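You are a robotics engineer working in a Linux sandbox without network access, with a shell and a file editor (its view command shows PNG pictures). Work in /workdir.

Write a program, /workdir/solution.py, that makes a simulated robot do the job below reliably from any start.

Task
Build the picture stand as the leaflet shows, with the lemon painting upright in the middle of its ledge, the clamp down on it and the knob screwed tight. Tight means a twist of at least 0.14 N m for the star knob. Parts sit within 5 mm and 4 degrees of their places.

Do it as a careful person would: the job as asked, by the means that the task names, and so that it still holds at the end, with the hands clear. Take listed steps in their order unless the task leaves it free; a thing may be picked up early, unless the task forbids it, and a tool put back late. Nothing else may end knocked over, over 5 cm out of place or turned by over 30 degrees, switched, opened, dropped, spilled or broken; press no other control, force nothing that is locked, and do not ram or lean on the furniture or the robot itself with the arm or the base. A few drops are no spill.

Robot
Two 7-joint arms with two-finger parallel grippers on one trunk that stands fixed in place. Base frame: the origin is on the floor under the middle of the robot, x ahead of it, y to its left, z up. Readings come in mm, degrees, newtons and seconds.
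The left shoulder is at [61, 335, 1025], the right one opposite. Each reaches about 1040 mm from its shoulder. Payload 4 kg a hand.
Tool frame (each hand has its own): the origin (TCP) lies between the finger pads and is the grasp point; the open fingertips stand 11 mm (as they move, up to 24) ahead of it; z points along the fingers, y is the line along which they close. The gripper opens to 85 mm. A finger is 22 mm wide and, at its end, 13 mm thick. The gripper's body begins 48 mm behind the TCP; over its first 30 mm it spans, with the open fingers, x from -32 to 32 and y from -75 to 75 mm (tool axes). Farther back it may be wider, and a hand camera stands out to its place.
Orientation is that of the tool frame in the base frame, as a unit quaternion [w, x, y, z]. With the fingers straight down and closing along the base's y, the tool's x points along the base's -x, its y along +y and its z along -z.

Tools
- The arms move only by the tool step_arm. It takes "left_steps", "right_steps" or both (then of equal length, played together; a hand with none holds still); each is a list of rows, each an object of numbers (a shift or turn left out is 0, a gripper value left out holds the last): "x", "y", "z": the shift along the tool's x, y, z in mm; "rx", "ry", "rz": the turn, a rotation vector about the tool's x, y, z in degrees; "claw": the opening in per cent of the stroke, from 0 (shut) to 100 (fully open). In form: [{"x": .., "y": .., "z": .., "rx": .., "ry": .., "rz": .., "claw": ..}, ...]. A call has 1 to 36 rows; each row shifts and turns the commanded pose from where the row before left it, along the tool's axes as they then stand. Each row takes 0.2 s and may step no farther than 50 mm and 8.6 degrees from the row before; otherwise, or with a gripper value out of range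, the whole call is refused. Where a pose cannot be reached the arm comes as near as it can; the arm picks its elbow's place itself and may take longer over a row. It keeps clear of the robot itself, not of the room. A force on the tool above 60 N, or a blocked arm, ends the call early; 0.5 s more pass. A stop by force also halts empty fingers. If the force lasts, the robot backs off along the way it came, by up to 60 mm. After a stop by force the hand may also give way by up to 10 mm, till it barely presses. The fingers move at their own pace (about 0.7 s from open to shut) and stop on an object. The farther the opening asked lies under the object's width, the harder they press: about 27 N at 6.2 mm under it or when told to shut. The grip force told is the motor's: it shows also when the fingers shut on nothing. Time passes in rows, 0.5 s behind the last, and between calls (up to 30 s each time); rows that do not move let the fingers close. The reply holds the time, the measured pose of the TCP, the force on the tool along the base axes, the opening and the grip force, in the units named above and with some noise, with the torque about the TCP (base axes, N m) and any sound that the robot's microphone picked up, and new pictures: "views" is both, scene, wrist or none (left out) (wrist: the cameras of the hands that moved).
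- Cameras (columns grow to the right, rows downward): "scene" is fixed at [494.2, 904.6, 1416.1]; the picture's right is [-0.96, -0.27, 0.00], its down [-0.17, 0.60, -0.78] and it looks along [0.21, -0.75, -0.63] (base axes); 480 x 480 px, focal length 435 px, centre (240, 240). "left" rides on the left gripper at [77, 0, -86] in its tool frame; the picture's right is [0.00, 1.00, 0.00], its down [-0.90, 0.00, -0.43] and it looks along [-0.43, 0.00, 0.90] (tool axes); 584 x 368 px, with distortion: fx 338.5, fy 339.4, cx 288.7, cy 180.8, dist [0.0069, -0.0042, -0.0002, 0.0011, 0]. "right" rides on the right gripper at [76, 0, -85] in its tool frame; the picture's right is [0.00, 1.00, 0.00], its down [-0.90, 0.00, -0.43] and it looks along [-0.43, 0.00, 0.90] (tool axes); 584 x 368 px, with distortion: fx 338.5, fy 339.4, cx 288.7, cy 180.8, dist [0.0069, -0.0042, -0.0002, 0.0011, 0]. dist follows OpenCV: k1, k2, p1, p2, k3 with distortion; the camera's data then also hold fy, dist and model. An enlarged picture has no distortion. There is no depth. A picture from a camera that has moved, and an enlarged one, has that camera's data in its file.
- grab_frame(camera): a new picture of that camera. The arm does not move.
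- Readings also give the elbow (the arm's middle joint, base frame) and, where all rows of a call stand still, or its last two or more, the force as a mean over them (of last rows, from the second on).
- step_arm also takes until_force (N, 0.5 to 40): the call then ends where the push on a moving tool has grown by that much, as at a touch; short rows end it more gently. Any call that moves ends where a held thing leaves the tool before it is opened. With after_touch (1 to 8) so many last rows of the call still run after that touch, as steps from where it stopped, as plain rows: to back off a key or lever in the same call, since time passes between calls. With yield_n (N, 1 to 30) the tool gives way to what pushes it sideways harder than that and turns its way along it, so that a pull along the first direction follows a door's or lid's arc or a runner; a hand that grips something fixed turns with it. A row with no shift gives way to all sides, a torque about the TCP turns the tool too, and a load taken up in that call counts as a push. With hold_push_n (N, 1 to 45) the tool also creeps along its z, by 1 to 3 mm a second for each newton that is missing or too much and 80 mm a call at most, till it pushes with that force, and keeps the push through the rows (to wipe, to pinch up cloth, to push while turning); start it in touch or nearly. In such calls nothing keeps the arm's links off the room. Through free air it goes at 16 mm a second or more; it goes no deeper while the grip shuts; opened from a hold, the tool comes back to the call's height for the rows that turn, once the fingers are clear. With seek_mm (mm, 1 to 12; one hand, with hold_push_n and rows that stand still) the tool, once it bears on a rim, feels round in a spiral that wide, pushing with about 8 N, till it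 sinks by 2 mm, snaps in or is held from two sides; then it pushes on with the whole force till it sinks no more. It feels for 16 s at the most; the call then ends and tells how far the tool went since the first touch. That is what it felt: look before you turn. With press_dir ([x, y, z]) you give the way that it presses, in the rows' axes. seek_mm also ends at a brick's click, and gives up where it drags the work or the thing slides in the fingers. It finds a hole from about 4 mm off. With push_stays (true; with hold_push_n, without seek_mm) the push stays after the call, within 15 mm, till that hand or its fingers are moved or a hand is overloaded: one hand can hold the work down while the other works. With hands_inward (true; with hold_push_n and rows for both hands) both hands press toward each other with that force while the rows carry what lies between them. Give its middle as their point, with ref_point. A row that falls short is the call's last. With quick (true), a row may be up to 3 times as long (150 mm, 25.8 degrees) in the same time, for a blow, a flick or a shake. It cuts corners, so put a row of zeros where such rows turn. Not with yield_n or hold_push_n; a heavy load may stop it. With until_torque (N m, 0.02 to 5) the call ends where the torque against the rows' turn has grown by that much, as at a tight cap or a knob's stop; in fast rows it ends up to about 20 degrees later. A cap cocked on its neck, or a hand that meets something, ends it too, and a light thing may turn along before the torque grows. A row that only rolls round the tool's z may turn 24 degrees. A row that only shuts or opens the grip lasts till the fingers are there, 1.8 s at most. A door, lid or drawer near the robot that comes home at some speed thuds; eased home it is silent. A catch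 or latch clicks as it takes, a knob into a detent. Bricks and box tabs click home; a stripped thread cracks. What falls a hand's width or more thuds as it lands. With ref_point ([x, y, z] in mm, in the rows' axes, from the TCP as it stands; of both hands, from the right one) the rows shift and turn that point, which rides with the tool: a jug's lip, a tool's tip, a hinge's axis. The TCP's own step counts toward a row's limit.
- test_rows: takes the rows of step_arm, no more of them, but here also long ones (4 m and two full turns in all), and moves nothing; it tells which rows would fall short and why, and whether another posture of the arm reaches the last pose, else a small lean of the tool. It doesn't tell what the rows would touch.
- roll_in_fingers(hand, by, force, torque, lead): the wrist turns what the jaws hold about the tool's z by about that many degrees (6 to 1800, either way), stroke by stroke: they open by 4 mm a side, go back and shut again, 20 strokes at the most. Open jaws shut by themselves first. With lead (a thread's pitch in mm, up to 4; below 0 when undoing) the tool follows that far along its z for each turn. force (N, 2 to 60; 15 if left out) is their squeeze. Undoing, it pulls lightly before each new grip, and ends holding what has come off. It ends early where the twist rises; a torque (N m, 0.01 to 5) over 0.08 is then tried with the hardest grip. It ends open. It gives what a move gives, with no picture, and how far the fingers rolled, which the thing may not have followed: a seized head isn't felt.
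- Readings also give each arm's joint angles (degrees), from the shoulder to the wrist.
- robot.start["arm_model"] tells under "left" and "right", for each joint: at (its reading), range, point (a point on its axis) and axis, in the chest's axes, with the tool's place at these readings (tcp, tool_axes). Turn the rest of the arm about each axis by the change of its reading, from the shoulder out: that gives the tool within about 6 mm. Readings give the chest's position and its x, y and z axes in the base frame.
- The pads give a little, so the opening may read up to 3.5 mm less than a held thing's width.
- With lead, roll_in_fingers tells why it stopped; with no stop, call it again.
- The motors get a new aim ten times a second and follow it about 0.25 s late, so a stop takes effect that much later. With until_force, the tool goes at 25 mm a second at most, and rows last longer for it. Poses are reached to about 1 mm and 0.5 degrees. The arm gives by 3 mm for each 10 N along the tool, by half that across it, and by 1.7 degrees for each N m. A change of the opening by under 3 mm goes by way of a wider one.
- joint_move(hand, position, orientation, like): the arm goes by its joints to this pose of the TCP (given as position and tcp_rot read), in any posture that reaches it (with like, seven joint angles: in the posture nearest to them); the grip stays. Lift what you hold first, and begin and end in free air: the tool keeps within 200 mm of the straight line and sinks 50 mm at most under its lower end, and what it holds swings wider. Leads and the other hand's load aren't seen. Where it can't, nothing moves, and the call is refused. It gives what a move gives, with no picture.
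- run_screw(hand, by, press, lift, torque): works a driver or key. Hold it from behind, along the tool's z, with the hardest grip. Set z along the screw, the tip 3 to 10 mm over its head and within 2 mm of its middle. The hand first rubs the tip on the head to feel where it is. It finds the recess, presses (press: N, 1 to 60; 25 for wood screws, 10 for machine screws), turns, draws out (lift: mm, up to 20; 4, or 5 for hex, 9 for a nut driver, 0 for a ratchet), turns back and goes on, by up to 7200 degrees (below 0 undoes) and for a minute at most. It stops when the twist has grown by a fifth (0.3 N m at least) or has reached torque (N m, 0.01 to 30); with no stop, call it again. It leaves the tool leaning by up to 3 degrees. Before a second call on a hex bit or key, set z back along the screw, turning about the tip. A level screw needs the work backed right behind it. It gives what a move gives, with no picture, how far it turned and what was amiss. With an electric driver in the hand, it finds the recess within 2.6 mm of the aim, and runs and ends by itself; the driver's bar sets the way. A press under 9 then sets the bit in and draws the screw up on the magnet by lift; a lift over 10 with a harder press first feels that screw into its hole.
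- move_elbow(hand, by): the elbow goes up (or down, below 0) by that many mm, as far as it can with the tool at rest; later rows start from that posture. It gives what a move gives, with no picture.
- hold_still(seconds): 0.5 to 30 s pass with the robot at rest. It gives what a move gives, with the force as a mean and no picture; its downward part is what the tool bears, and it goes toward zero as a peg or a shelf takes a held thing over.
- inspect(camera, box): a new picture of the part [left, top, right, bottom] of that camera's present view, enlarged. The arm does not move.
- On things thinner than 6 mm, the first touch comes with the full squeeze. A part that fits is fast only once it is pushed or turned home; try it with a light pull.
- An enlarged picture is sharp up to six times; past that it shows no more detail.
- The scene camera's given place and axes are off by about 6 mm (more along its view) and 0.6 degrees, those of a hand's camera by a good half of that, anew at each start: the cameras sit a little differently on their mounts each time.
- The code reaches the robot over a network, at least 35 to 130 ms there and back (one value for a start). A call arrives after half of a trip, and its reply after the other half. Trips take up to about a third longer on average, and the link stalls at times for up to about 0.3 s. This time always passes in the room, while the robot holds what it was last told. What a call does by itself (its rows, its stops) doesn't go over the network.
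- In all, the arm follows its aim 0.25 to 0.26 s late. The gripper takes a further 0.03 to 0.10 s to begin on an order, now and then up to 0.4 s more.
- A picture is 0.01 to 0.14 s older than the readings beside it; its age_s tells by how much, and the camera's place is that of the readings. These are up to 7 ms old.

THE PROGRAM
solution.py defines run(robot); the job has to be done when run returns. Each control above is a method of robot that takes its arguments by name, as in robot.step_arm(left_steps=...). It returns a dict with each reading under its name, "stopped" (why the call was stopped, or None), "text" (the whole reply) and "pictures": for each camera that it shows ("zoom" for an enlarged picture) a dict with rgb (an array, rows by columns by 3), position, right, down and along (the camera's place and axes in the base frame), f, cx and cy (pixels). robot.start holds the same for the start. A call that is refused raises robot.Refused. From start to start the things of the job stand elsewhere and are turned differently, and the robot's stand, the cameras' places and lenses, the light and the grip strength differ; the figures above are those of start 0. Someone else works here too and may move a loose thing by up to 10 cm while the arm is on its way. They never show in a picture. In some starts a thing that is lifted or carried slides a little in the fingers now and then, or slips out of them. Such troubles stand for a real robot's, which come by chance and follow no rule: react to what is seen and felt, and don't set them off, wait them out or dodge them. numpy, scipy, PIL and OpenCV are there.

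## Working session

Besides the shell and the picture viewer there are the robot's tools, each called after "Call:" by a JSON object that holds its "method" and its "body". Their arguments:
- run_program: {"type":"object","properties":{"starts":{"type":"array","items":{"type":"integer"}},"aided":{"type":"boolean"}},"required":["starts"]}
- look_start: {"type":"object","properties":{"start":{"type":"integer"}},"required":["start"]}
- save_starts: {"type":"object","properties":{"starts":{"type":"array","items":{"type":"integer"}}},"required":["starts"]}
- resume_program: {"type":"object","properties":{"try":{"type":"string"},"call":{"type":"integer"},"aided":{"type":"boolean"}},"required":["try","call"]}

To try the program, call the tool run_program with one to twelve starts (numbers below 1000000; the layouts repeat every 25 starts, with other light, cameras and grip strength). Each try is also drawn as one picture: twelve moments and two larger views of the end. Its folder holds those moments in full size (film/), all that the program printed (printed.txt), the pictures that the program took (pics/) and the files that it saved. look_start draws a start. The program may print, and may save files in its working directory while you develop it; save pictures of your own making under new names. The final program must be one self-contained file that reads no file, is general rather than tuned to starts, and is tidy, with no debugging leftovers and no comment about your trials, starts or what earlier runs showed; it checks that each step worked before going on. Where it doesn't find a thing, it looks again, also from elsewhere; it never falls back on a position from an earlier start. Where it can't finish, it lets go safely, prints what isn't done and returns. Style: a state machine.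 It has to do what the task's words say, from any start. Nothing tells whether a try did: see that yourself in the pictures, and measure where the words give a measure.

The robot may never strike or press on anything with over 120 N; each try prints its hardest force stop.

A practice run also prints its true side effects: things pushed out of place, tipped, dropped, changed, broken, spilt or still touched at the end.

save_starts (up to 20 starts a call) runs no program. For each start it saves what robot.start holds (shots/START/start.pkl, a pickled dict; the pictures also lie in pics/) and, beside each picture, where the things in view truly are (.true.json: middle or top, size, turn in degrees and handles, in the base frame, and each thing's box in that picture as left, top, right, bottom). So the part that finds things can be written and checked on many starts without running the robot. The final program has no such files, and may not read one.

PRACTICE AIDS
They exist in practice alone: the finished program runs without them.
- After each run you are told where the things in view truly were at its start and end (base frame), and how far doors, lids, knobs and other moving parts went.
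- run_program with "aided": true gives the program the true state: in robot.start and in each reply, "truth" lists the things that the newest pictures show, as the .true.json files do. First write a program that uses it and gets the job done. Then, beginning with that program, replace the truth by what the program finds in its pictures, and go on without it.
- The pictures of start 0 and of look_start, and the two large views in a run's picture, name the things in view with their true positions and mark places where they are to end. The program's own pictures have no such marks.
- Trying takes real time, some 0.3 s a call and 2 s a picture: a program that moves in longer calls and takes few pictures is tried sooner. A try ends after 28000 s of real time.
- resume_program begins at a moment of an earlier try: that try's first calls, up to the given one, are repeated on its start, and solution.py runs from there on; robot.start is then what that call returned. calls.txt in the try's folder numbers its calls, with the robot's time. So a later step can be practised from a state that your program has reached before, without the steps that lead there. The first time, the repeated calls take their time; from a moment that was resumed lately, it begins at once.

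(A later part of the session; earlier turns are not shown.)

```bash
cd /workdir; ls; ls dev; wc -l dev/*.py; cat build.sh; cat dev/o_main.py
```

```text
build.sh
dev
mont.py
pics
runs
shots
solution.py
start0
tab.py
PATIENCE
RESUME
a_geom.py
b_kin.py
c_boxes.py
cal7.pkl
d_plan.py
e_arm.py
f_pic.py
g_shape.py
h_parts.py
i_fit.py
j_find.py
k_cell.py
l_grasp.py
lib0.py
m_eyes.py
n_hands.py
o_main.py
off.py
t_collect.py
t_exp1.py
t_exp2.py
t_exp3.py
t_exp4.py
t_exp5.py
t_survey.py
y_dev.py
    90 dev/a_geom.py
    97 dev/b_kin.py
   126 dev/c_boxes.py
   201 dev/d_plan.py
   163 dev/e_arm.py
   150 dev/f_pic.py
   102 dev/g_shape.py
   224 dev/h_parts.py
   146 dev/i_fit.py
   234 dev/j_find.py
   184 dev/k_cell.py
   430 dev/l_grasp.py
    41 dev/lib0.py
   211 dev/m_eyes.py
   419 dev/n_hands.py
   186 dev/o_main.py
    57 dev/off.py
    69 dev/t_collect.py
    51 dev/t_exp1.py
    17 dev/t_exp2.py
    16 dev/t_exp3.py
    25 dev/t_exp4.py
    18 dev/t_exp5.py
    15 dev/t_survey.py
    82 dev/y_dev.py
  3354 total
#!/bin/bash
# usage: build.sh letters [extra files]
cd /workdir/dev; L=$1; shift
cat $(for ((i=0;i<${#L};i++)); do ls ${L:$i:1}_*.py; done) "$@" > ../solution.py
python3 -c "import ast;ast.parse(open('/workdir/solution.py').read())"; wc -l ../solution.py
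# -------------------------------------------------------- the state machine

PATIENCE = 16
PUSHES = 4


class Builder:
    """Each state does one step of the job, checks it and returns the next state."""

    def __init__(self, robot):
        self.cell = Cell(robot)
        self.parts = self.cell.parts
        self.eyes, self.planner = Eyes(self.cell), Planner(self.cell)
        self.hands = Hands(self.cell, self.eyes)
        self.site = self.plan = None
        self.awkward, self.troubles = [], []
        self.tight, self.pushes = False, 0

    def work(self, state):
        while state:
            dev_state(self, state)  # DEV
            try:
                state = state()
            except Exception as trouble:
                print(f"Trouble: {trouble}")
                dev_trouble(trouble)  # DEV
                self.troubles.append(trouble)
                state = self.recover if len(self.troubles) < PATIENCE else self.give_up

    def next_part(self):
        return next((self.parts[name] for name in ORDER if not self.parts[name].fitted), None)

    def survey(self):
        pictures = self.eyes.survey(float(bool(self.troubles)))
        self.eyes.learn_room(pictures)
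        self.eyes.find(pictures)
        return self.search

    def search(self):
        """Looks for what is missing: on the stand, round where it was, then all over the table."""
        eyes, room, base, part = self.eyes, self.cell.room, self.parts["base"], self.next_part()
        room.clutter = max(room.clutter, 60.0 * bool(eyes.missing()))
        if part in eyes.missing() and part.upset and part.name in SETTLING and base.pose is not None:
            if part.last_seen is not None and np.linalg.norm((part.last_seen - base.pose[:3, 3])[:2]) < 130.0:
                eyes.find_on_stand(part, eyes.look_at_stand())
        for part in eyes.missing():
            if part.pose is None and part.last_seen is not None:
                pictures = eyes.look_about(part.last_seen)
                eyes.review(pictures)
                eyes.find(pictures, part.last_seen)
        for variety in (0.5, 1.0, 1.0):
            if eyes.missing():
                pictures = eyes.survey(variety)
                eyes.review(pictures)
                for part in eyes.missing():
                    part.upset = True
                eyes.find(pictures)
        if any(part.name != "block" for part in eyes.missing()):
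            print("Cannot find the " + " and the ".join(part.name for part in eyes.missing()))
            return self.give_up
        room.clutter = 0.0
        if self.plan and self.plan.arm.load:
            return self.choose_way
        return self.choose_site if self.site is None else self.choose_move

    def choose_site(self):
        self.site, self.awkward = self.planner.choose_site()
        return self.choose_move

    def choose_move(self):
        base, planner, part = self.parts["base"], self.planner, self.next_part()
        if part is None:
            if not self.tight:
                return self.tighten
            return self.finish if close_to(self.cell.drawn, np.eye(4), 45.0, 27.5) else self.push_back
        if part.stuck:
            plan = planner.fitting_on(part)
        elif self.awkward:
            plan = planner.relay(self.awkward[-1], self.site)
        elif part.name == "mast" and not close_to(base.pose, self.site, 10.0, 4.0):
            plan = planner.move(base, base.pose, [(way_down(self.site), 0.0)])
        else:
            plan = planner.fitting(part, part.pose) or planner.relay(part, base.pose)
        if plan is None:
            print(f"No way to go on with the {part.name}")
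            return self.give_up
        self.plan = plan
        if part.stuck:
            return self.take_again
        return self.draw_near if plan.purpose == "draw" else self.take

    def draw_near(self):
        self.hands.draw_near(self.plan)
        return self.choose_move

    def take(self):
        self.hands.take(self.plan)
        return self.carry

    def take_again(self):
        self.hands.grasp(self.plan)
        self.hands.watch_over(self.plan)
        return self.insert

    def choose_way(self):
        plan = self.plan
        ways = self.planner.ways_in(plan.part) if plan.fits else [(plan.way, 0.0)]
        return self.carry if self.planner.onward(plan, ways) else self.put_back

    def carry(self):
        self.hands.bring(self.plan)
        if not self.plan.fits:
            return self.set_down
        return self.start_thread if self.plan.part.name == "knob" else self.insert

    def set_down(self):
        self.hands.set_down(self.plan)
        if self.plan.part in self.awkward:
            self.awkward.remove(self.plan.part)
        return self.search

    def put_back(self):
        self.hands.put_back(self.plan)
        return self.search

    def insert(self):
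        self.hands.insert(self.plan)
        self.hands.let_go(self.plan)
        self.hands.check_seat(self.plan.part)
        return self.choose_move

    def start_thread(self):
        self.hands.start_thread(self.plan)
        self.hands.leave_in_thread(self.plan)
        return self.tighten

    def tighten(self):
        self.hands.tighten(self.plan)
        self.tight = True
        return self.choose_move

    def push_back(self):
        plan = self.pushes < PUSHES and self.planner.pushing_back(self.parts["rest"])
        if not plan:
            print("Not done: the painting's rest is not back at its place")
            return self.finish
        self.plan, self.pushes = plan, self.pushes + 1
        self.hands.push_back(plan)
        return self.choose_move

    def recover(self):
        if self.cell.arms[0].table_colour is None:
            return self.survey
        trouble, plan = self.troubles[-1], self.plan
        if plan:
            self.hands.back_out(plan)
        if isinstance(trouble, StandMoved):
            self.cell.lose(self.parts["base"])
        if plan and plan.arm.load and isinstance(trouble, BadHold):
            return self.put_back
        return self.search

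    def finish(self):
        """Looks the stand over once more and takes the hands clear."""
        bodies = self.eyes.measure(self.eyes.look_at_stand())
        amiss = [name for name in ORDER[:-1] if bodies[self.parts[name]].seen > 150.0 and not (
            bodies[self.parts[name]].support > 0.3 and self.eyes.in_place(self.parts[name], self.parts[name].pose))]
        for arm in self.cell.arms:
            self.cell.park(arm)
        print("Not seen at its place: " + ", ".join(amiss) if amiss else "The stand is built and the knob is tight")
        return None

    def give_up(self):
        """Lays down what is held, takes the hands clear and tells what is left to do."""
        plan = self.plan
        steps = [partial(self.hands.back_out, plan), lambda: plan.arm.load and self.hands.put_back(plan)] if plan else []
        for step in steps + [partial(self.cell.park, arm) for arm in self.cell.arms]:
            try:
                step()
            except Exception as trouble:
                print(f"Trouble: {trouble}")
        left = [f"fitting the {name}" for name in ORDER if not self.parts[name].fitted]
        print("Not done: " + ", ".join(left + ["tightening the knob"] * (not self.tight) or ["the last check"]))
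        return None
```

```bash
cd /workdir; cat dev/y_dev.py; cat dev/l_grasp.py
```

```text
import pickle,time,os,copyreg
np.set_printoptions(precision=2,suppress=True,linewidth=190)
class Logged:
    """dev: counts calls and logs them"""
    def __init__(s,robot,n=0): s.r=robot; s.start=robot.start; s.Refused=robot.Refused; s.n=n; s.last=None; s.verbose=False
    def __getattr__(s,m):
        def f(**k):
            try: out=getattr(s.r,m)(**k); s.n+=1
            except s.Refused as e: print(f'   [{s.n} {m}] REFUSED',e); raise
            if 't' in out: s.last=out
            if out.get('stopped') and 'as much as was asked' not in out['stopped']: print(f'   [{s.n} {m}] STOP',out['stopped'])
            for key in out:
                if 'sound' in key or 'heard' in key: print(f'   [{s.n}]',key,out[key])
            if s.verbose: print(out['text'])
            return out
        return f
def as_module():
    import sys,types
    m=types.ModuleType(__name__); m.__dict__.update(globals()); sys.modules[__name__]=m
def dump(obj,rig,name):
    as_module()
    r=rig.robot; rig.robot=None; pics=rig.readings.pop('pictures',None)
    pickle.dump((obj,r.n),open(f'{name}_{r.n}.pkl','wb')); rig.robot=r
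def draw(pic,items,name):
    im=np.ascontiguousarray(cv2.resize(pic.rgb,None,fx=2,fy=2,interpolation=cv2.INTER_CUBIC))
    for shape,T,hid in items:
        pts=visible_edges(shape,T,pic,Boxes.join([pic.blockers,hid]))[0]
        for u,v in pic.project(apply(T,pts))[0]: cv2.circle(im,(int((u*2+.5)*4),int((v*2+.5)*4)),5,(0,255,0),-1,cv2.LINE_AA,2)
    cv2.imwrite(name+'.jpg',im[...,::-1])
def v6(T): return np.r_[T[:3,3],rotvec(T[:3,:3])]
DRAW=True
def dev_state(b,state):
    r=b.cell.rig.robot; p=b.plan
    print(f'[{r.n}] t={b.cell.rig.readings["t"]:.0f} cpu={time.process_time():.0f} {state.__name__}',*( [p.part.name,p.arm.name,f'cost {p.cost:.0f} w {p.width:.0f} grasp',p.grasp[:3,3].round(),p.grasp[:3,2].round(1),'fits' if p.fits else p.way[-1][:2,3].round()] if state.__name__ in('take','draw_near') else []),flush=True)
    grips={n:q.grips for n,q in b.parts.items()}
    for q in b.parts.values(): q.grips=None
    dump((b,state.__name__),b.cell.rig,'s_'+state.__name__)
    for n,q in b.parts.items(): q.grips=grips[n]
def dev_measure(e,bodies,pictures,arm):
    base=e.parts['base']; beam=bodies[base].pose@BEAM; n=e.cell.rig.robot.n
    out=[f'base {bodies[base].support:.2f} {(v6(inv(base.pose)@bodies[base].pose)[[0,1,5]]).round(1)}']
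    for p,b in bodies.items():
        if p is base: continue
        if arm and p is arm.load: out.append(f'HELD {p.name} {b.seen:.0f} {b.support:.2f} {b.weakest:.2f} d{v6(inv(arm.pose)@b.pose@inv(p.hold)).round(1)} at{v6(inv(beam@p.seat)@b.pose).round(1)}')
        elif p is list(bodies)[-1-bool(arm)] or b.seen>25 and b.support<0.4: out.append(f'{p.name} {b.seen:.0f} {b.support:.2f} {b.weakest:.2f} {v6(inv(beam@p.seat)@b.pose).round(1)}')
    print(f'    [{n}]','; '.join(out).replace('  ',' '))
    if DRAW:
        for i,pic in enumerate(pictures):
            draw(pic,[(b.shape,b.pose,Boxes.join([c.shape.boxes.at(c.pose) for c in bodies.values() if c is not b])) for b in bodies.values()],f'm{n}_{i}')
def dev_confirm(e,part,body,pictures):
    n=e.cell.rig.robot.n
    if body.seen: print(f"    [{n}] confirm", part.name, round(body.seen), round(body.support, 2), round(body.weakest, 2), v6(inv(part.pose) @ body.pose).round(1) if part.pose is not None else v6(body.pose))
    if DRAW and not borne_out(body) and body.seen>25:
        for i,pic in enumerate(pictures): draw(pic,[(part.shape,body.pose,e.cell.things(part))],f'c{n}_{part.name.replace(" ","")}_{i}')
def dev_trouble(t):
    if not isinstance(t,Trouble):
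        import traceback; print(traceback.format_exc())
def dev_found(e,part,pose,pictures):
    n=e.cell.rig.robot.n
    if part.last_seen is not None or part.upset:
        print(f'    [{n}] found',part.name,apply(pose,part.shape.middle).round(),'up',pose[2,:3].round(2))
        if DRAW:
            for i,pic in enumerate(pictures[:3]): draw(pic,[(part.shape,pose,e.cell.things(part))],f'f{n}_{part.name.replace(" ","")}_{i}')
def load_state(path,robot=None):
    as_module()
    (b,name),n=pickle.load(open(path,'rb'))
    fresh=make_parts()
    for k,q in b.parts.items():
        for a in ('grips','shape','rests','layings','twins','lookalikes','seat','entry'): setattr(q,a,getattr(fresh[k],a))
    for q in b.parts.values(): vars(q).setdefault('stuck',False)
    vars(b).setdefault('tight',False); vars(b).setdefault('pushes',0)
    if robot: b.cell.rig.robot=Logged(robot,n)
    return b,name
def run(robot):
    global PATIENCE
    PATIENCE=int(open('/workdir/dev/PATIENCE').read())
    if robot.start['t']>0:
        b,name=load_state(open('/workdir/dev/RESUME').read().strip(),robot); b.troubles=[t for t in b.troubles[-1:] if name=='recover']; b.cell.rig.readings.update(robot.start)
    else: b,name=Builder(Logged(robot)),'survey'
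    b.work(getattr(b,name))
# ----------------------------------------------------------- grasp planning

HOVER = 70.0
LIFT = 70.0
SLACK = 14.0
SITES = ((630.0, -90.0), (612.0, -90.0), (625.0, -83.0), (645.0, -87.0), (618.0, -97.0))


def raised(T, height):
    T = T.copy()
    T[..., 2, 3] += height
    return T


def stations(*poses, spacing=35.0):
    """Poses along straight lines through the given ones."""
    out = [poses[0]]
    for a, b in zip(poses, poses[1:]):
        n = int(np.ceil(difference(a, b)[0] / spacing + 1e-6))
        out += [between(a, b, (k + 1) / n) for k in range(n)]
    return out


def taking(pose, grasps):
    """Tool paths that come along the fingers to a part and, in their last two steps, lift it."""
    tool = pose @ grasps
    return np.stack([tool @ shift(z=-HOVER), tool @ shift(z=-HOVER / 2), tool,
                     raised(tool, LIFT / 2), raised(tool, LIFT)], 1)


def tipped(painting, angle):
    """The painting's pose when its rest is tipped over one edge of its foot."""
    foot = shift(0.0, -35.0 * np.sign(angle), 0.0) @ inv(IN_REST)
    return painting @ foot @ turn(EX, angle) @ inv(foot)


def dragged(painting, angle, goal, last):
    """The painting's poses as it slides in its tipped rest to the goal and is raised to the last angle."""
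    return [tipped(between(painting, goal, t), angle + share * (last - angle))
            for t, share in ((0.0, 0.0), (0.35, 0.0), (0.7, 0.0), (1.0, 0.0), (1.0, 0.5), (1.0, 1.0))]


def tipping(painting, angle, grasps):
    """Tool poses that reach slantwise over the painting's top and tip it nearly in line with the fingers."""
    side = np.sign(angle)
    top = shift(0.0, 8.6 * side, 160.0)

    def astride(share):
        slant = top @ turn(EX, (1.0 - share) * (angle + 8.0 * side)) @ inv(top)
        return (tipped(painting, share * angle) @ slant
                @ shift(0.0, -14.0 * side * (1.0 - share), -8.0 * (1.0 - share ** 3)) @ grasps)

    return [astride(0.0) @ shift(z=-back) for back in (55.0, 30.0)] + [astride(s) for s in (0.0, 0.4, 0.75)]


def drawing(painting, angle, goal, last, grasps):
    """Tool paths that tip the painting, slide it to the goal and let it stand up again."""
    return np.stack(tipping(painting, angle, grasps) + [T @ grasps for T in dragged(painting, angle, goal, last)]
                    + tipping(goal, last, grasps)[::-1], 1)


def pushing(rest, goal, pushers):
    """Tool paths that come down before the rest, push it to the goal and draw back."""
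    before = rest @ shift(y=-8.0 * np.sign(rest[0, 1])) @ pushers
    way = [between(rest, goal, t) for t in (0.0, 0.35, 0.7, 1.0)]
    coming = np.stack([before @ shift(z=-back) for back in (HOVER, HOVER / 2, 0.0)], 1)
    return np.concatenate([coming, putting(way, pushers)], 1)


def putting(way, grasps):
    """Tool paths that carry a part along its way and, in their last two steps, draw back."""
    tool = way[-1] @ grasps
    return np.stack([T @ grasps for T in way] + [tool @ shift(z=-25.0), tool @ shift(z=-60.0)], 1)


def resuming(pose, way, grasps):
    """Tool paths that come to a part and carry it on along its way."""
    return np.concatenate([taking(pose, grasps)[:, :3], putting(way, grasps)], 1)


def in_its_rest(part, pose):
    return part.name == "painting" and pose[2, 2] > 0.99 and abs((pose @ inv(IN_REST))[2, 3] - TABLE_HEIGHT) < 3.0


def reach_costs(kin, paths):
    """What the arm's stretch along each tool path costs; infinite beyond its reach."""
    wrist = paths[..., :3, 3] - kin.hand * paths[..., :3, 2]
    stretch = np.linalg.norm(wrist - kin.shoulder, axis=-1) / (kin.upper + kin.fore)
    most, least = stretch.max(-1), stretch.min(-1)
    return np.where((most < 0.988) & (least > 0.38),
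                    250.0 * np.maximum(most - 0.92, 0.0) + 150.0 * np.maximum(0.5 - least, 0.0), np.inf)


def working_hand(width, opening):
    return Boxes.join([finger_boxes(opening), finger_boxes(width), PALM.grown(2.0), WRIST.grown(2.0)])


def height_over_table(hand, T):
    extent = np.abs(T[:, 2, :3]) @ hand.half.T + hand.radius
    return (T[:, 2, :3] @ hand.centre.T - extent).min(1) + T[:, 2, 3] - TABLE_HEIGHT


class Choices:
    """The free tool paths for some grasps of one grip, in any of several manners."""

    def __init__(self, space, poses, width, manners, grasps, opening):
        self.space = space
        self.paths = np.concatenate([make(poses[grasps]) for make, _ in manners])
        self.grasp = np.tile(grasps, len(manners))
        self.manner = np.repeat(np.arange(len(manners)), len(grasps))
        self.cost = np.array([cost for _, cost in manners])[self.manner] + reach_costs(space.kin, self.paths)
        self.keep(np.isfinite(self.cost))
        hand, room = working_hand(width, opening), np.full(len(self.cost), 8.0)
        for k in np.roll(np.arange(self.paths.shape[1]), 3):
            above = height_over_table(hand, self.paths[:, k]) > 1.8
            self.keep(above)
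            room = np.minimum(room[above], gap(hand.at(self.paths[:, k]), space.above_table, 8.0))
            self.keep(room > 2.0)
            room = room[room > 2.0]
        self.cost += 4.0 * (8.0 - room)

    def keep(self, which):
        self.paths, self.grasp, self.manner, self.cost = (
            v[which] for v in (self.paths, self.grasp, self.manner, self.cost))

    def least_costs(self, count):
        least = np.full(count, np.inf)
        np.minimum.at(least, self.grasp, self.cost)
        return least

    def tracks(self, grasps, onward=None):
        """For each grasp that the arm can follow: (cost, row, joint track), close to the onward tracks."""
        rows = [np.flatnonzero(self.grasp == g) for g in grasps]
        rows = np.array([r for group in rows for r in group[np.argsort(self.cost[group])[:3]]], int)
        near = np.array([onward[g][2][0] for g in self.grasp[rows]]) if onward else None
        best = {}
        for i, cost, track in self.space.tracks(self.paths[rows], near):
            grasp, cost = self.grasp[rows[i]], cost + self.cost[rows[i]]
            if cost < best.get(grasp, (np.inf,))[0]:
                best[grasp] = cost, rows[i], track
        return best


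@dataclass
class Plan:
    """How an arm takes a part and where it puts it; the purpose is to lay, fit, draw or push it."""

    cost: float
    arm: Arm
    part: Part
    width: float
    opening: float
    grasp: np.ndarray
    take_path: np.ndarray
    take_track: np.ndarray
    way: list
    put_track: np.ndarray
    purpose: str = "lay"

    @property
    def fits(self):
        return self.purpose == "fit"


def plan_move(arm, space, part, pose, ways, slack=SLACK, bias=None, limit=np.inf):
    """The cheapest plan to take the part at the pose and carry it along one of the ways, each with a cost."""
    best = None
    for grip in part.grips:
        costs = grip.cost if bias is None else grip.cost + bias(grip)
        opening = min(85.0, grip.width + slack)
        take = Choices(space, grip.poses, grip.width, [(partial(taking, pose), 0.0)],
                       np.flatnonzero(costs < limit), opening)
        lower = costs + take.least_costs(len(costs))
        put = Choices(space, grip.poses, grip.width, [(partial(putting, way), cost) for way, cost in ways],
                      np.flatnonzero(lower < limit), min(85.0, grip.width + SLACK))
        lower += put.least_costs(len(costs))
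        order = np.argsort(lower)[:400]
        for batch in np.split(order, np.arange(16, len(order), 16)):
            batch = batch[lower[batch] + 6.0 < limit]
            if not len(batch):
                break
            puts = put.tracks(batch)
            for g, (cost, row, track) in take.tracks(puts, puts).items():
                cost += costs[g] + puts[g][0]
                if cost < limit:
                    limit = cost
                    best = Plan(cost, arm, part, grip.width, opening, grip.poses[g], take.paths[row], track,
                                ways[put.manner[puts[g][1]]][0], puts[g][2])
    return best


def way_in(part, beam, twin):
    """The poses through which a part goes from free air to its seat."""
    seat = beam @ part.seat
    if part.name == "painting":
        return stations(seat @ shift(0, -30, 40), seat @ shift(0, -4, 30), seat)
    return [T @ twin for T in stations(seat @ shift(z=part.entry + 32.0), seat)]


def way_down(pose):
    return stations(raised(pose, LIFT - 1.0), pose)


def along_the_stud(grip):
    """Bars all grasps of the knob but those that it can be turned in."""
    return np.where(grip.poses[:, 2, 2] < -0.99, 0.0, np.inf)


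class Planner:
    """Chooses the stand's site and the moves that bring each part to it."""

    def __init__(self, cell):
        self.cell, self.parts, self.room = cell, cell.parts, cell.room

    def move(self, part, pose, ways, bias=None):
        """The best plan of either arm, or None."""
        obstacles, best, rest = self.cell.obstacles(part), None, self.parts["rest"]
        if in_its_rest(part, pose):
            obstacles = Boxes.join([self.cell.obstacles(part, rest), rest.shape.boxes.at(pose @ inv(IN_REST))])
        arms = sorted(self.cell.arms, key=lambda arm: np.linalg.norm(arm.kin.shoulder - pose[:3, 3]))
        for slack in (SLACK, SLACK / 2):
            for arm in arms:
                best = plan_move(arm, Space(arm.kin, obstacles, TRUNK), part, pose, ways, slack, bias,
                                 best.cost if best else 220.0) or best
            if best:
                break
        return best

    def stroke(self, purpose, part, poses, costs, width, opening, manners, goal):
        """The best plan of either arm for one unbroken tool path, or None."""
        best = None
        for arm in self.cell.arms:
            choices = Choices(Space(arm.kin, self.cell.obstacles(part), TRUNK), poses, width, manners,
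                              np.flatnonzero(np.isfinite(costs)), opening)
            choices.keep(gap(hand_boxes(opening).at(choices.paths[:, 2]), part.boxes()) > 2.0)
            lower = costs + choices.least_costs(len(costs))
            order = np.argsort(lower)[:min(96, np.isfinite(lower).sum())]
            for batch in np.split(order, np.arange(16, len(order), 16)):
                if not len(batch) or (best and lower[batch[0]] > best.cost):
                    break
                for g, (cost, row, track) in choices.tracks(batch).items():
                    if best is None or cost + costs[g] < best.cost:
                        best = Plan(cost + costs[g], arm, part, width, opening, poses[g], choices.paths[row],
                                    track, [goal], track, purpose)
        return best

    def can_take(self, part):
        return self.move(part, part.pose, [(way_down(part.pose), 0.0)]) is not None

    def ways_in(self, part):
        beam = self.parts["base"].pose @ BEAM
        return [(way_in(part, beam, twin), 0.0) for twin in part.twins]

    def fitting(self, part, pose):
        """A plan that takes the part at the pose straight to its seat, or None."""
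        plan = self.move(part, pose, self.ways_in(part), along_the_stud if part.name == "knob" else None)
        if plan:
            plan.purpose = "fit"
        return plan

    def fitting_on(self, part):
        """A plan that takes hold of a part that is stuck on the stand and carries it on to its seat, or None."""
        seat = self.parts["base"].pose @ BEAM @ part.seat
        manners = [(partial(resuming, part.pose, stations(part.pose @ shift(z=10.0), seat)), 0.0)]
        plans = [self.stroke("fit", part, grip.poses, grip.cost, grip.width, grip.width + SLACK, manners, seat)
                 for grip in part.grips]
        return min(filter(None, plans), key=lambda plan: plan.cost, default=None)

    def onward(self, plan, ways):
        """Plans the rest of a move anew for the part as it now sits in the fingers; tells whether it could."""
        arm, grasp = plan.arm, inv(plan.part.hold)
        space, found = Space(arm.kin, self.cell.obstacles(), TRUNK), []
        for way, cost in ways:
            put = Choices(space, grasp[None], plan.width, [(partial(putting, way), cost)], [0], plan.width + SLACK)
            found += [(total, way, track) for total, _, track in put.tracks([0], {0: (0, 0, [arm.joints])}).values()]
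        if found:
            plan.grasp, (_, plan.way, plan.put_track) = grasp, min(found, key=lambda f: f[0])
        return bool(found)

    @contextmanager
    def imagining(self, site, part):
        """The table as it will be when the part's turn comes, with the stand at the site."""
        poses = {name: other.pose for name, other in self.parts.items()}
        self.parts["base"].pose = site
        for name in ORDER[:ORDER.index(part.name)]:
            if not self.parts[name].fitted:
                self.parts[name].pose = site @ BEAM @ self.parts[name].seat
        try:
            yield
        finally:
            for name, pose in poses.items():
                self.parts[name].pose = pose

    def room_at(self, part, poses, things):
        """The room around the part at each pose; none where it would reach over the table's edge."""
        boxes = part.shape.boxes.at(poses)
        nearest = (boxes.centre[..., 0] - (np.abs(boxes.axes[..., 0, :]) * boxes.half).sum(-1)).min(1)
        return np.minimum(gap(boxes, things, 60.0), 3.0 * (nearest - self.room.front))

    def standing(self, *without):
        """The obstacles over the table's top."""
        obstacles = self.cell.obstacles(*without)
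        return obstacles.some(obstacles.centre[:, 2] > TABLE_HEIGHT)

    def can_drag(self, painting, angle, goal):
        rest = self.parts["rest"]
        both = Boxes.join([painting.shape.boxes, rest.shape.boxes.at(inv(IN_REST))])
        both = both.at(np.array(dragged(painting.pose, angle, goal, 0.0)))
        return gap(both, self.standing(painting, rest)).min() > 6.0

    def nearer_places(self, painting):
        """Places to slide the painting to in its rest; those that leave the rest in order come first."""
        home, found = painting.pose @ inv(self.cell.drawn), []
        for x, y, yaw in itertools.product((0, -20, -34, -42, -70, -100), (0, 24, -24), range(-52, 53, 13)):
            pose = moved(home @ turn(EZ, yaw), (x, y, 0.0))
            if not close_to(pose, painting.pose, 8.0, 4.0) and self.can_drag(painting, 0.0, pose):
                cost = 0.4 * np.hypot(x, y) + 0.2 * abs(y) + 0.8 * abs(yaw)
                found.append((pose, cost + 150.0 * (not close_to(pose, home, 42.5, 26.5))))
        return sorted(found, key=lambda spot: spot[1])

    def drawing_near(self, painting, site):
        """A plan that slides the painting in its rest to where it can be lifted out upright and fitted."""
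        grip, side = painting.grips[0], np.sign(painting.pose[0, 1])
        costs = np.where((grip.poses[:, 2, 3] > 140.0) & (grip.poses[:, 2, 2] < -0.45), grip.cost, np.inf)
        spots = self.good_spots(painting, site, self.nearer_places(painting))
        while some := sorted(itertools.islice(spots, 5), key=lambda spot: spot[1]):
            for goal, _ in some:
                manners = [(partial(drawing, painting.pose, side * angle, goal, side * last), angle + 0.6 * last)
                           for angle in (0, 10, 18, 25, 31, 37) if self.can_drag(painting, side * angle, goal)
                           for last in {0, angle // 2, angle}]
                plan = self.stroke("draw", painting, grip.poses, costs, grip.width, grip.width + 40.0, manners, goal)
                if plan:
                    return plan
        return None

    def pushing_back(self, rest):
        """A plan that pushes the empty rest toward its place with shut fingers, off its middle to turn it."""
        side, back = np.sign(rest.pose[0, 1]), inv(self.cell.drawn)
        yaw = 0.7 * heading(back)
        advance = max(0.7 * side * back[1, 3], 70.0 * abs(np.radians(yaw)))
        touch = np.array([np.clip(5.0 * side * yaw, -48.0, 48.0), -35.0 * side, 0.0])
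        ends, pushers = [(x, y, fingertip(0.0)) for x in (-11, 11) for y in (-13, 13)], []
        for pitch, slant, roll in itertools.product((50, 65, 80), (0, 25, -25, 50, -50), (0, 90, 180, 270)):
            T = turn(EZ, 90.0 * side + slant) @ turn(EY, 90.0 + pitch) @ turn(EZ, roll)
            tips = apply(T, ends)
            foremost = tips[np.argmax(side * tips[:, 1])]
            pushers.append(moved(T, touch - (*foremost[:2], tips[:, 2].min() - 4.0)))
        goal = rest.pose @ shift(y=side * advance) @ turn(EZ, yaw)
        return self.stroke("push", rest, np.array(pushers), np.zeros(len(pushers)), 0.0, 0.0,
                           [(partial(pushing, rest.pose, goal), 0.0)], goal)

    def spots(self, part, site, rests):
        """Free places to lay the part down, as (pose, cost), the handiest first."""
        if in_its_rest(part, part.pose):
            return self.nearer_places(part)
        things = Boxes.join([self.standing(part), self.parts["base"].shape.boxes.at(site).grown(20.0)])
        xy = np.mgrid[self.room.front + 40.0:800.0:30.0, self.room.wall + 120.0:640.0:35.0].reshape(2, -1).T
        found = []
        for rest, yaw in itertools.product(rests, np.arange(0.0, 180.0 if part.name == "rail" else 360.0, 30.0)):
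            poses = np.tile(frame((0, 0, self.room.table), rot(EZ, yaw)) @ rest, (len(xy), 1, 1))
            poses[:, :2, 3] += xy
            room = self.room_at(part, poses, things)
            for side in (1.0, -1.0):
                cost = np.hypot(0.2 * (xy[:, 0] - 610.0), 0.08 * (xy[:, 1] - site[1, 3] - side * 300.0))
                cost = np.where((room > 24.0) & (side * (xy[:, 1] - site[1, 3]) > 0), cost + 0.6 * (60.0 - room), np.inf)
                if np.isfinite(cost.min()):
                    found.append((poses[cost.argmin()], cost.min()))
        return sorted(found, key=lambda spot: spot[1])

    def good_spots(self, part, site, spots):
        """Those of the spots from which the part can be fitted, with the cost of that added."""
        for pose, cost in spots:
            with self.imagining(site, part):
                plan = self.fitting(part, pose)
            if plan:
                yield pose, cost + plan.cost

    def relay(self, part, site):
        """A plan that lays the part down where it can be fitted from, or else one move nearer to that."""
        def to(spots, pose):
            return self.move(part, pose, [(way_down(T), 0.5 * cost) for T, cost in spots]) if spots else None

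        if in_its_rest(part, part.pose):
            return self.drawing_near(part, site)
        good = list(self.good_spots(part, site, self.spots(part, site, part.layings[:1])))
        plan = to(good, part.pose)
        if plan or not self.can_take(part):
            return plan
        for spot in self.spots(part, site, part.layings):
            leg = to([spot], part.pose)
            if leg and (any(self.good_spots(part, site, [spot])) or to(good, spot[0])):
                return leg
            plan = plan or leg
        return plan

    def sites(self):
        """Places for the stand, facing the robot, as (pose, cost, parts in the way)."""
        base, ys = self.parts["base"], np.arange(self.room.wall + 440.0, 170.0, 4.0)
        loose = [self.parts[name] for name in ORDER if name != "painting"]
        kept = self.cell.things(base, *loose)
        if abs(wrap(heading(base.pose) + 90.0)) < 15.0 and 590.0 < base.pose[0, 3] < 670.0:
            yield base.pose, 0.0, []
        for x, yaw in SITES:
            poses = np.array([frame((max(x, self.room.front + 90.0), y, self.room.table), rot(EZ, yaw)) for y in ys])
            boxes = base.shape.boxes.at(poses)
            rooms = np.array([gap(boxes, part.boxes(), 35.0) for part in loose])
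            cost = 0.1 * np.abs(ys - 30.0) + np.where(rooms < 7.0, 150.0, 0.05 * (35.0 - rooms) ** 2).sum(0)
            best = np.where(gap(boxes, kept) > 20.0, cost, 1e4).argmin()
            yield poses[best], 60.0 + cost[best], [part for part, room in zip(loose, rooms[:, best]) if room < 7.0]

    def choose_site(self):
        """The best site, and the parts that have to be laid elsewhere before the stand is built there."""
        base, best = self.parts["base"], (np.inf, None, None)
        for site, cost, awkward in self.sites():
            if site is not base.pose and not self.move(base, base.pose, [(way_down(site), 0.0)]):
                cost += 500.0
            for part in (self.parts[name] for name in ORDER):
                if cost >= best[0]:
                    break
                with self.imagining(site, part):
                    plan = part not in awkward and self.fitting(part, part.pose)
                    if not (plan or part in awkward or part.name == "painting" or self.can_take(part)):
                        awkward.append(part)
                    spots = [] if plan else self.spots(part, site, part.layings[:1])
                cost += plan.cost if plan else 120.0 + next(self.good_spots(part, site, spots), (None, 2000.0))[1]
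                cost += 1000.0 * (part in awkward and not self.can_take(part))
            print("site", site[:2, 3].round(), round(heading(site)), round(cost), [p.name for p in awkward])  # DEV
            if cost < best[0]:
                best = cost, site, awkward
        return best[1:]
```

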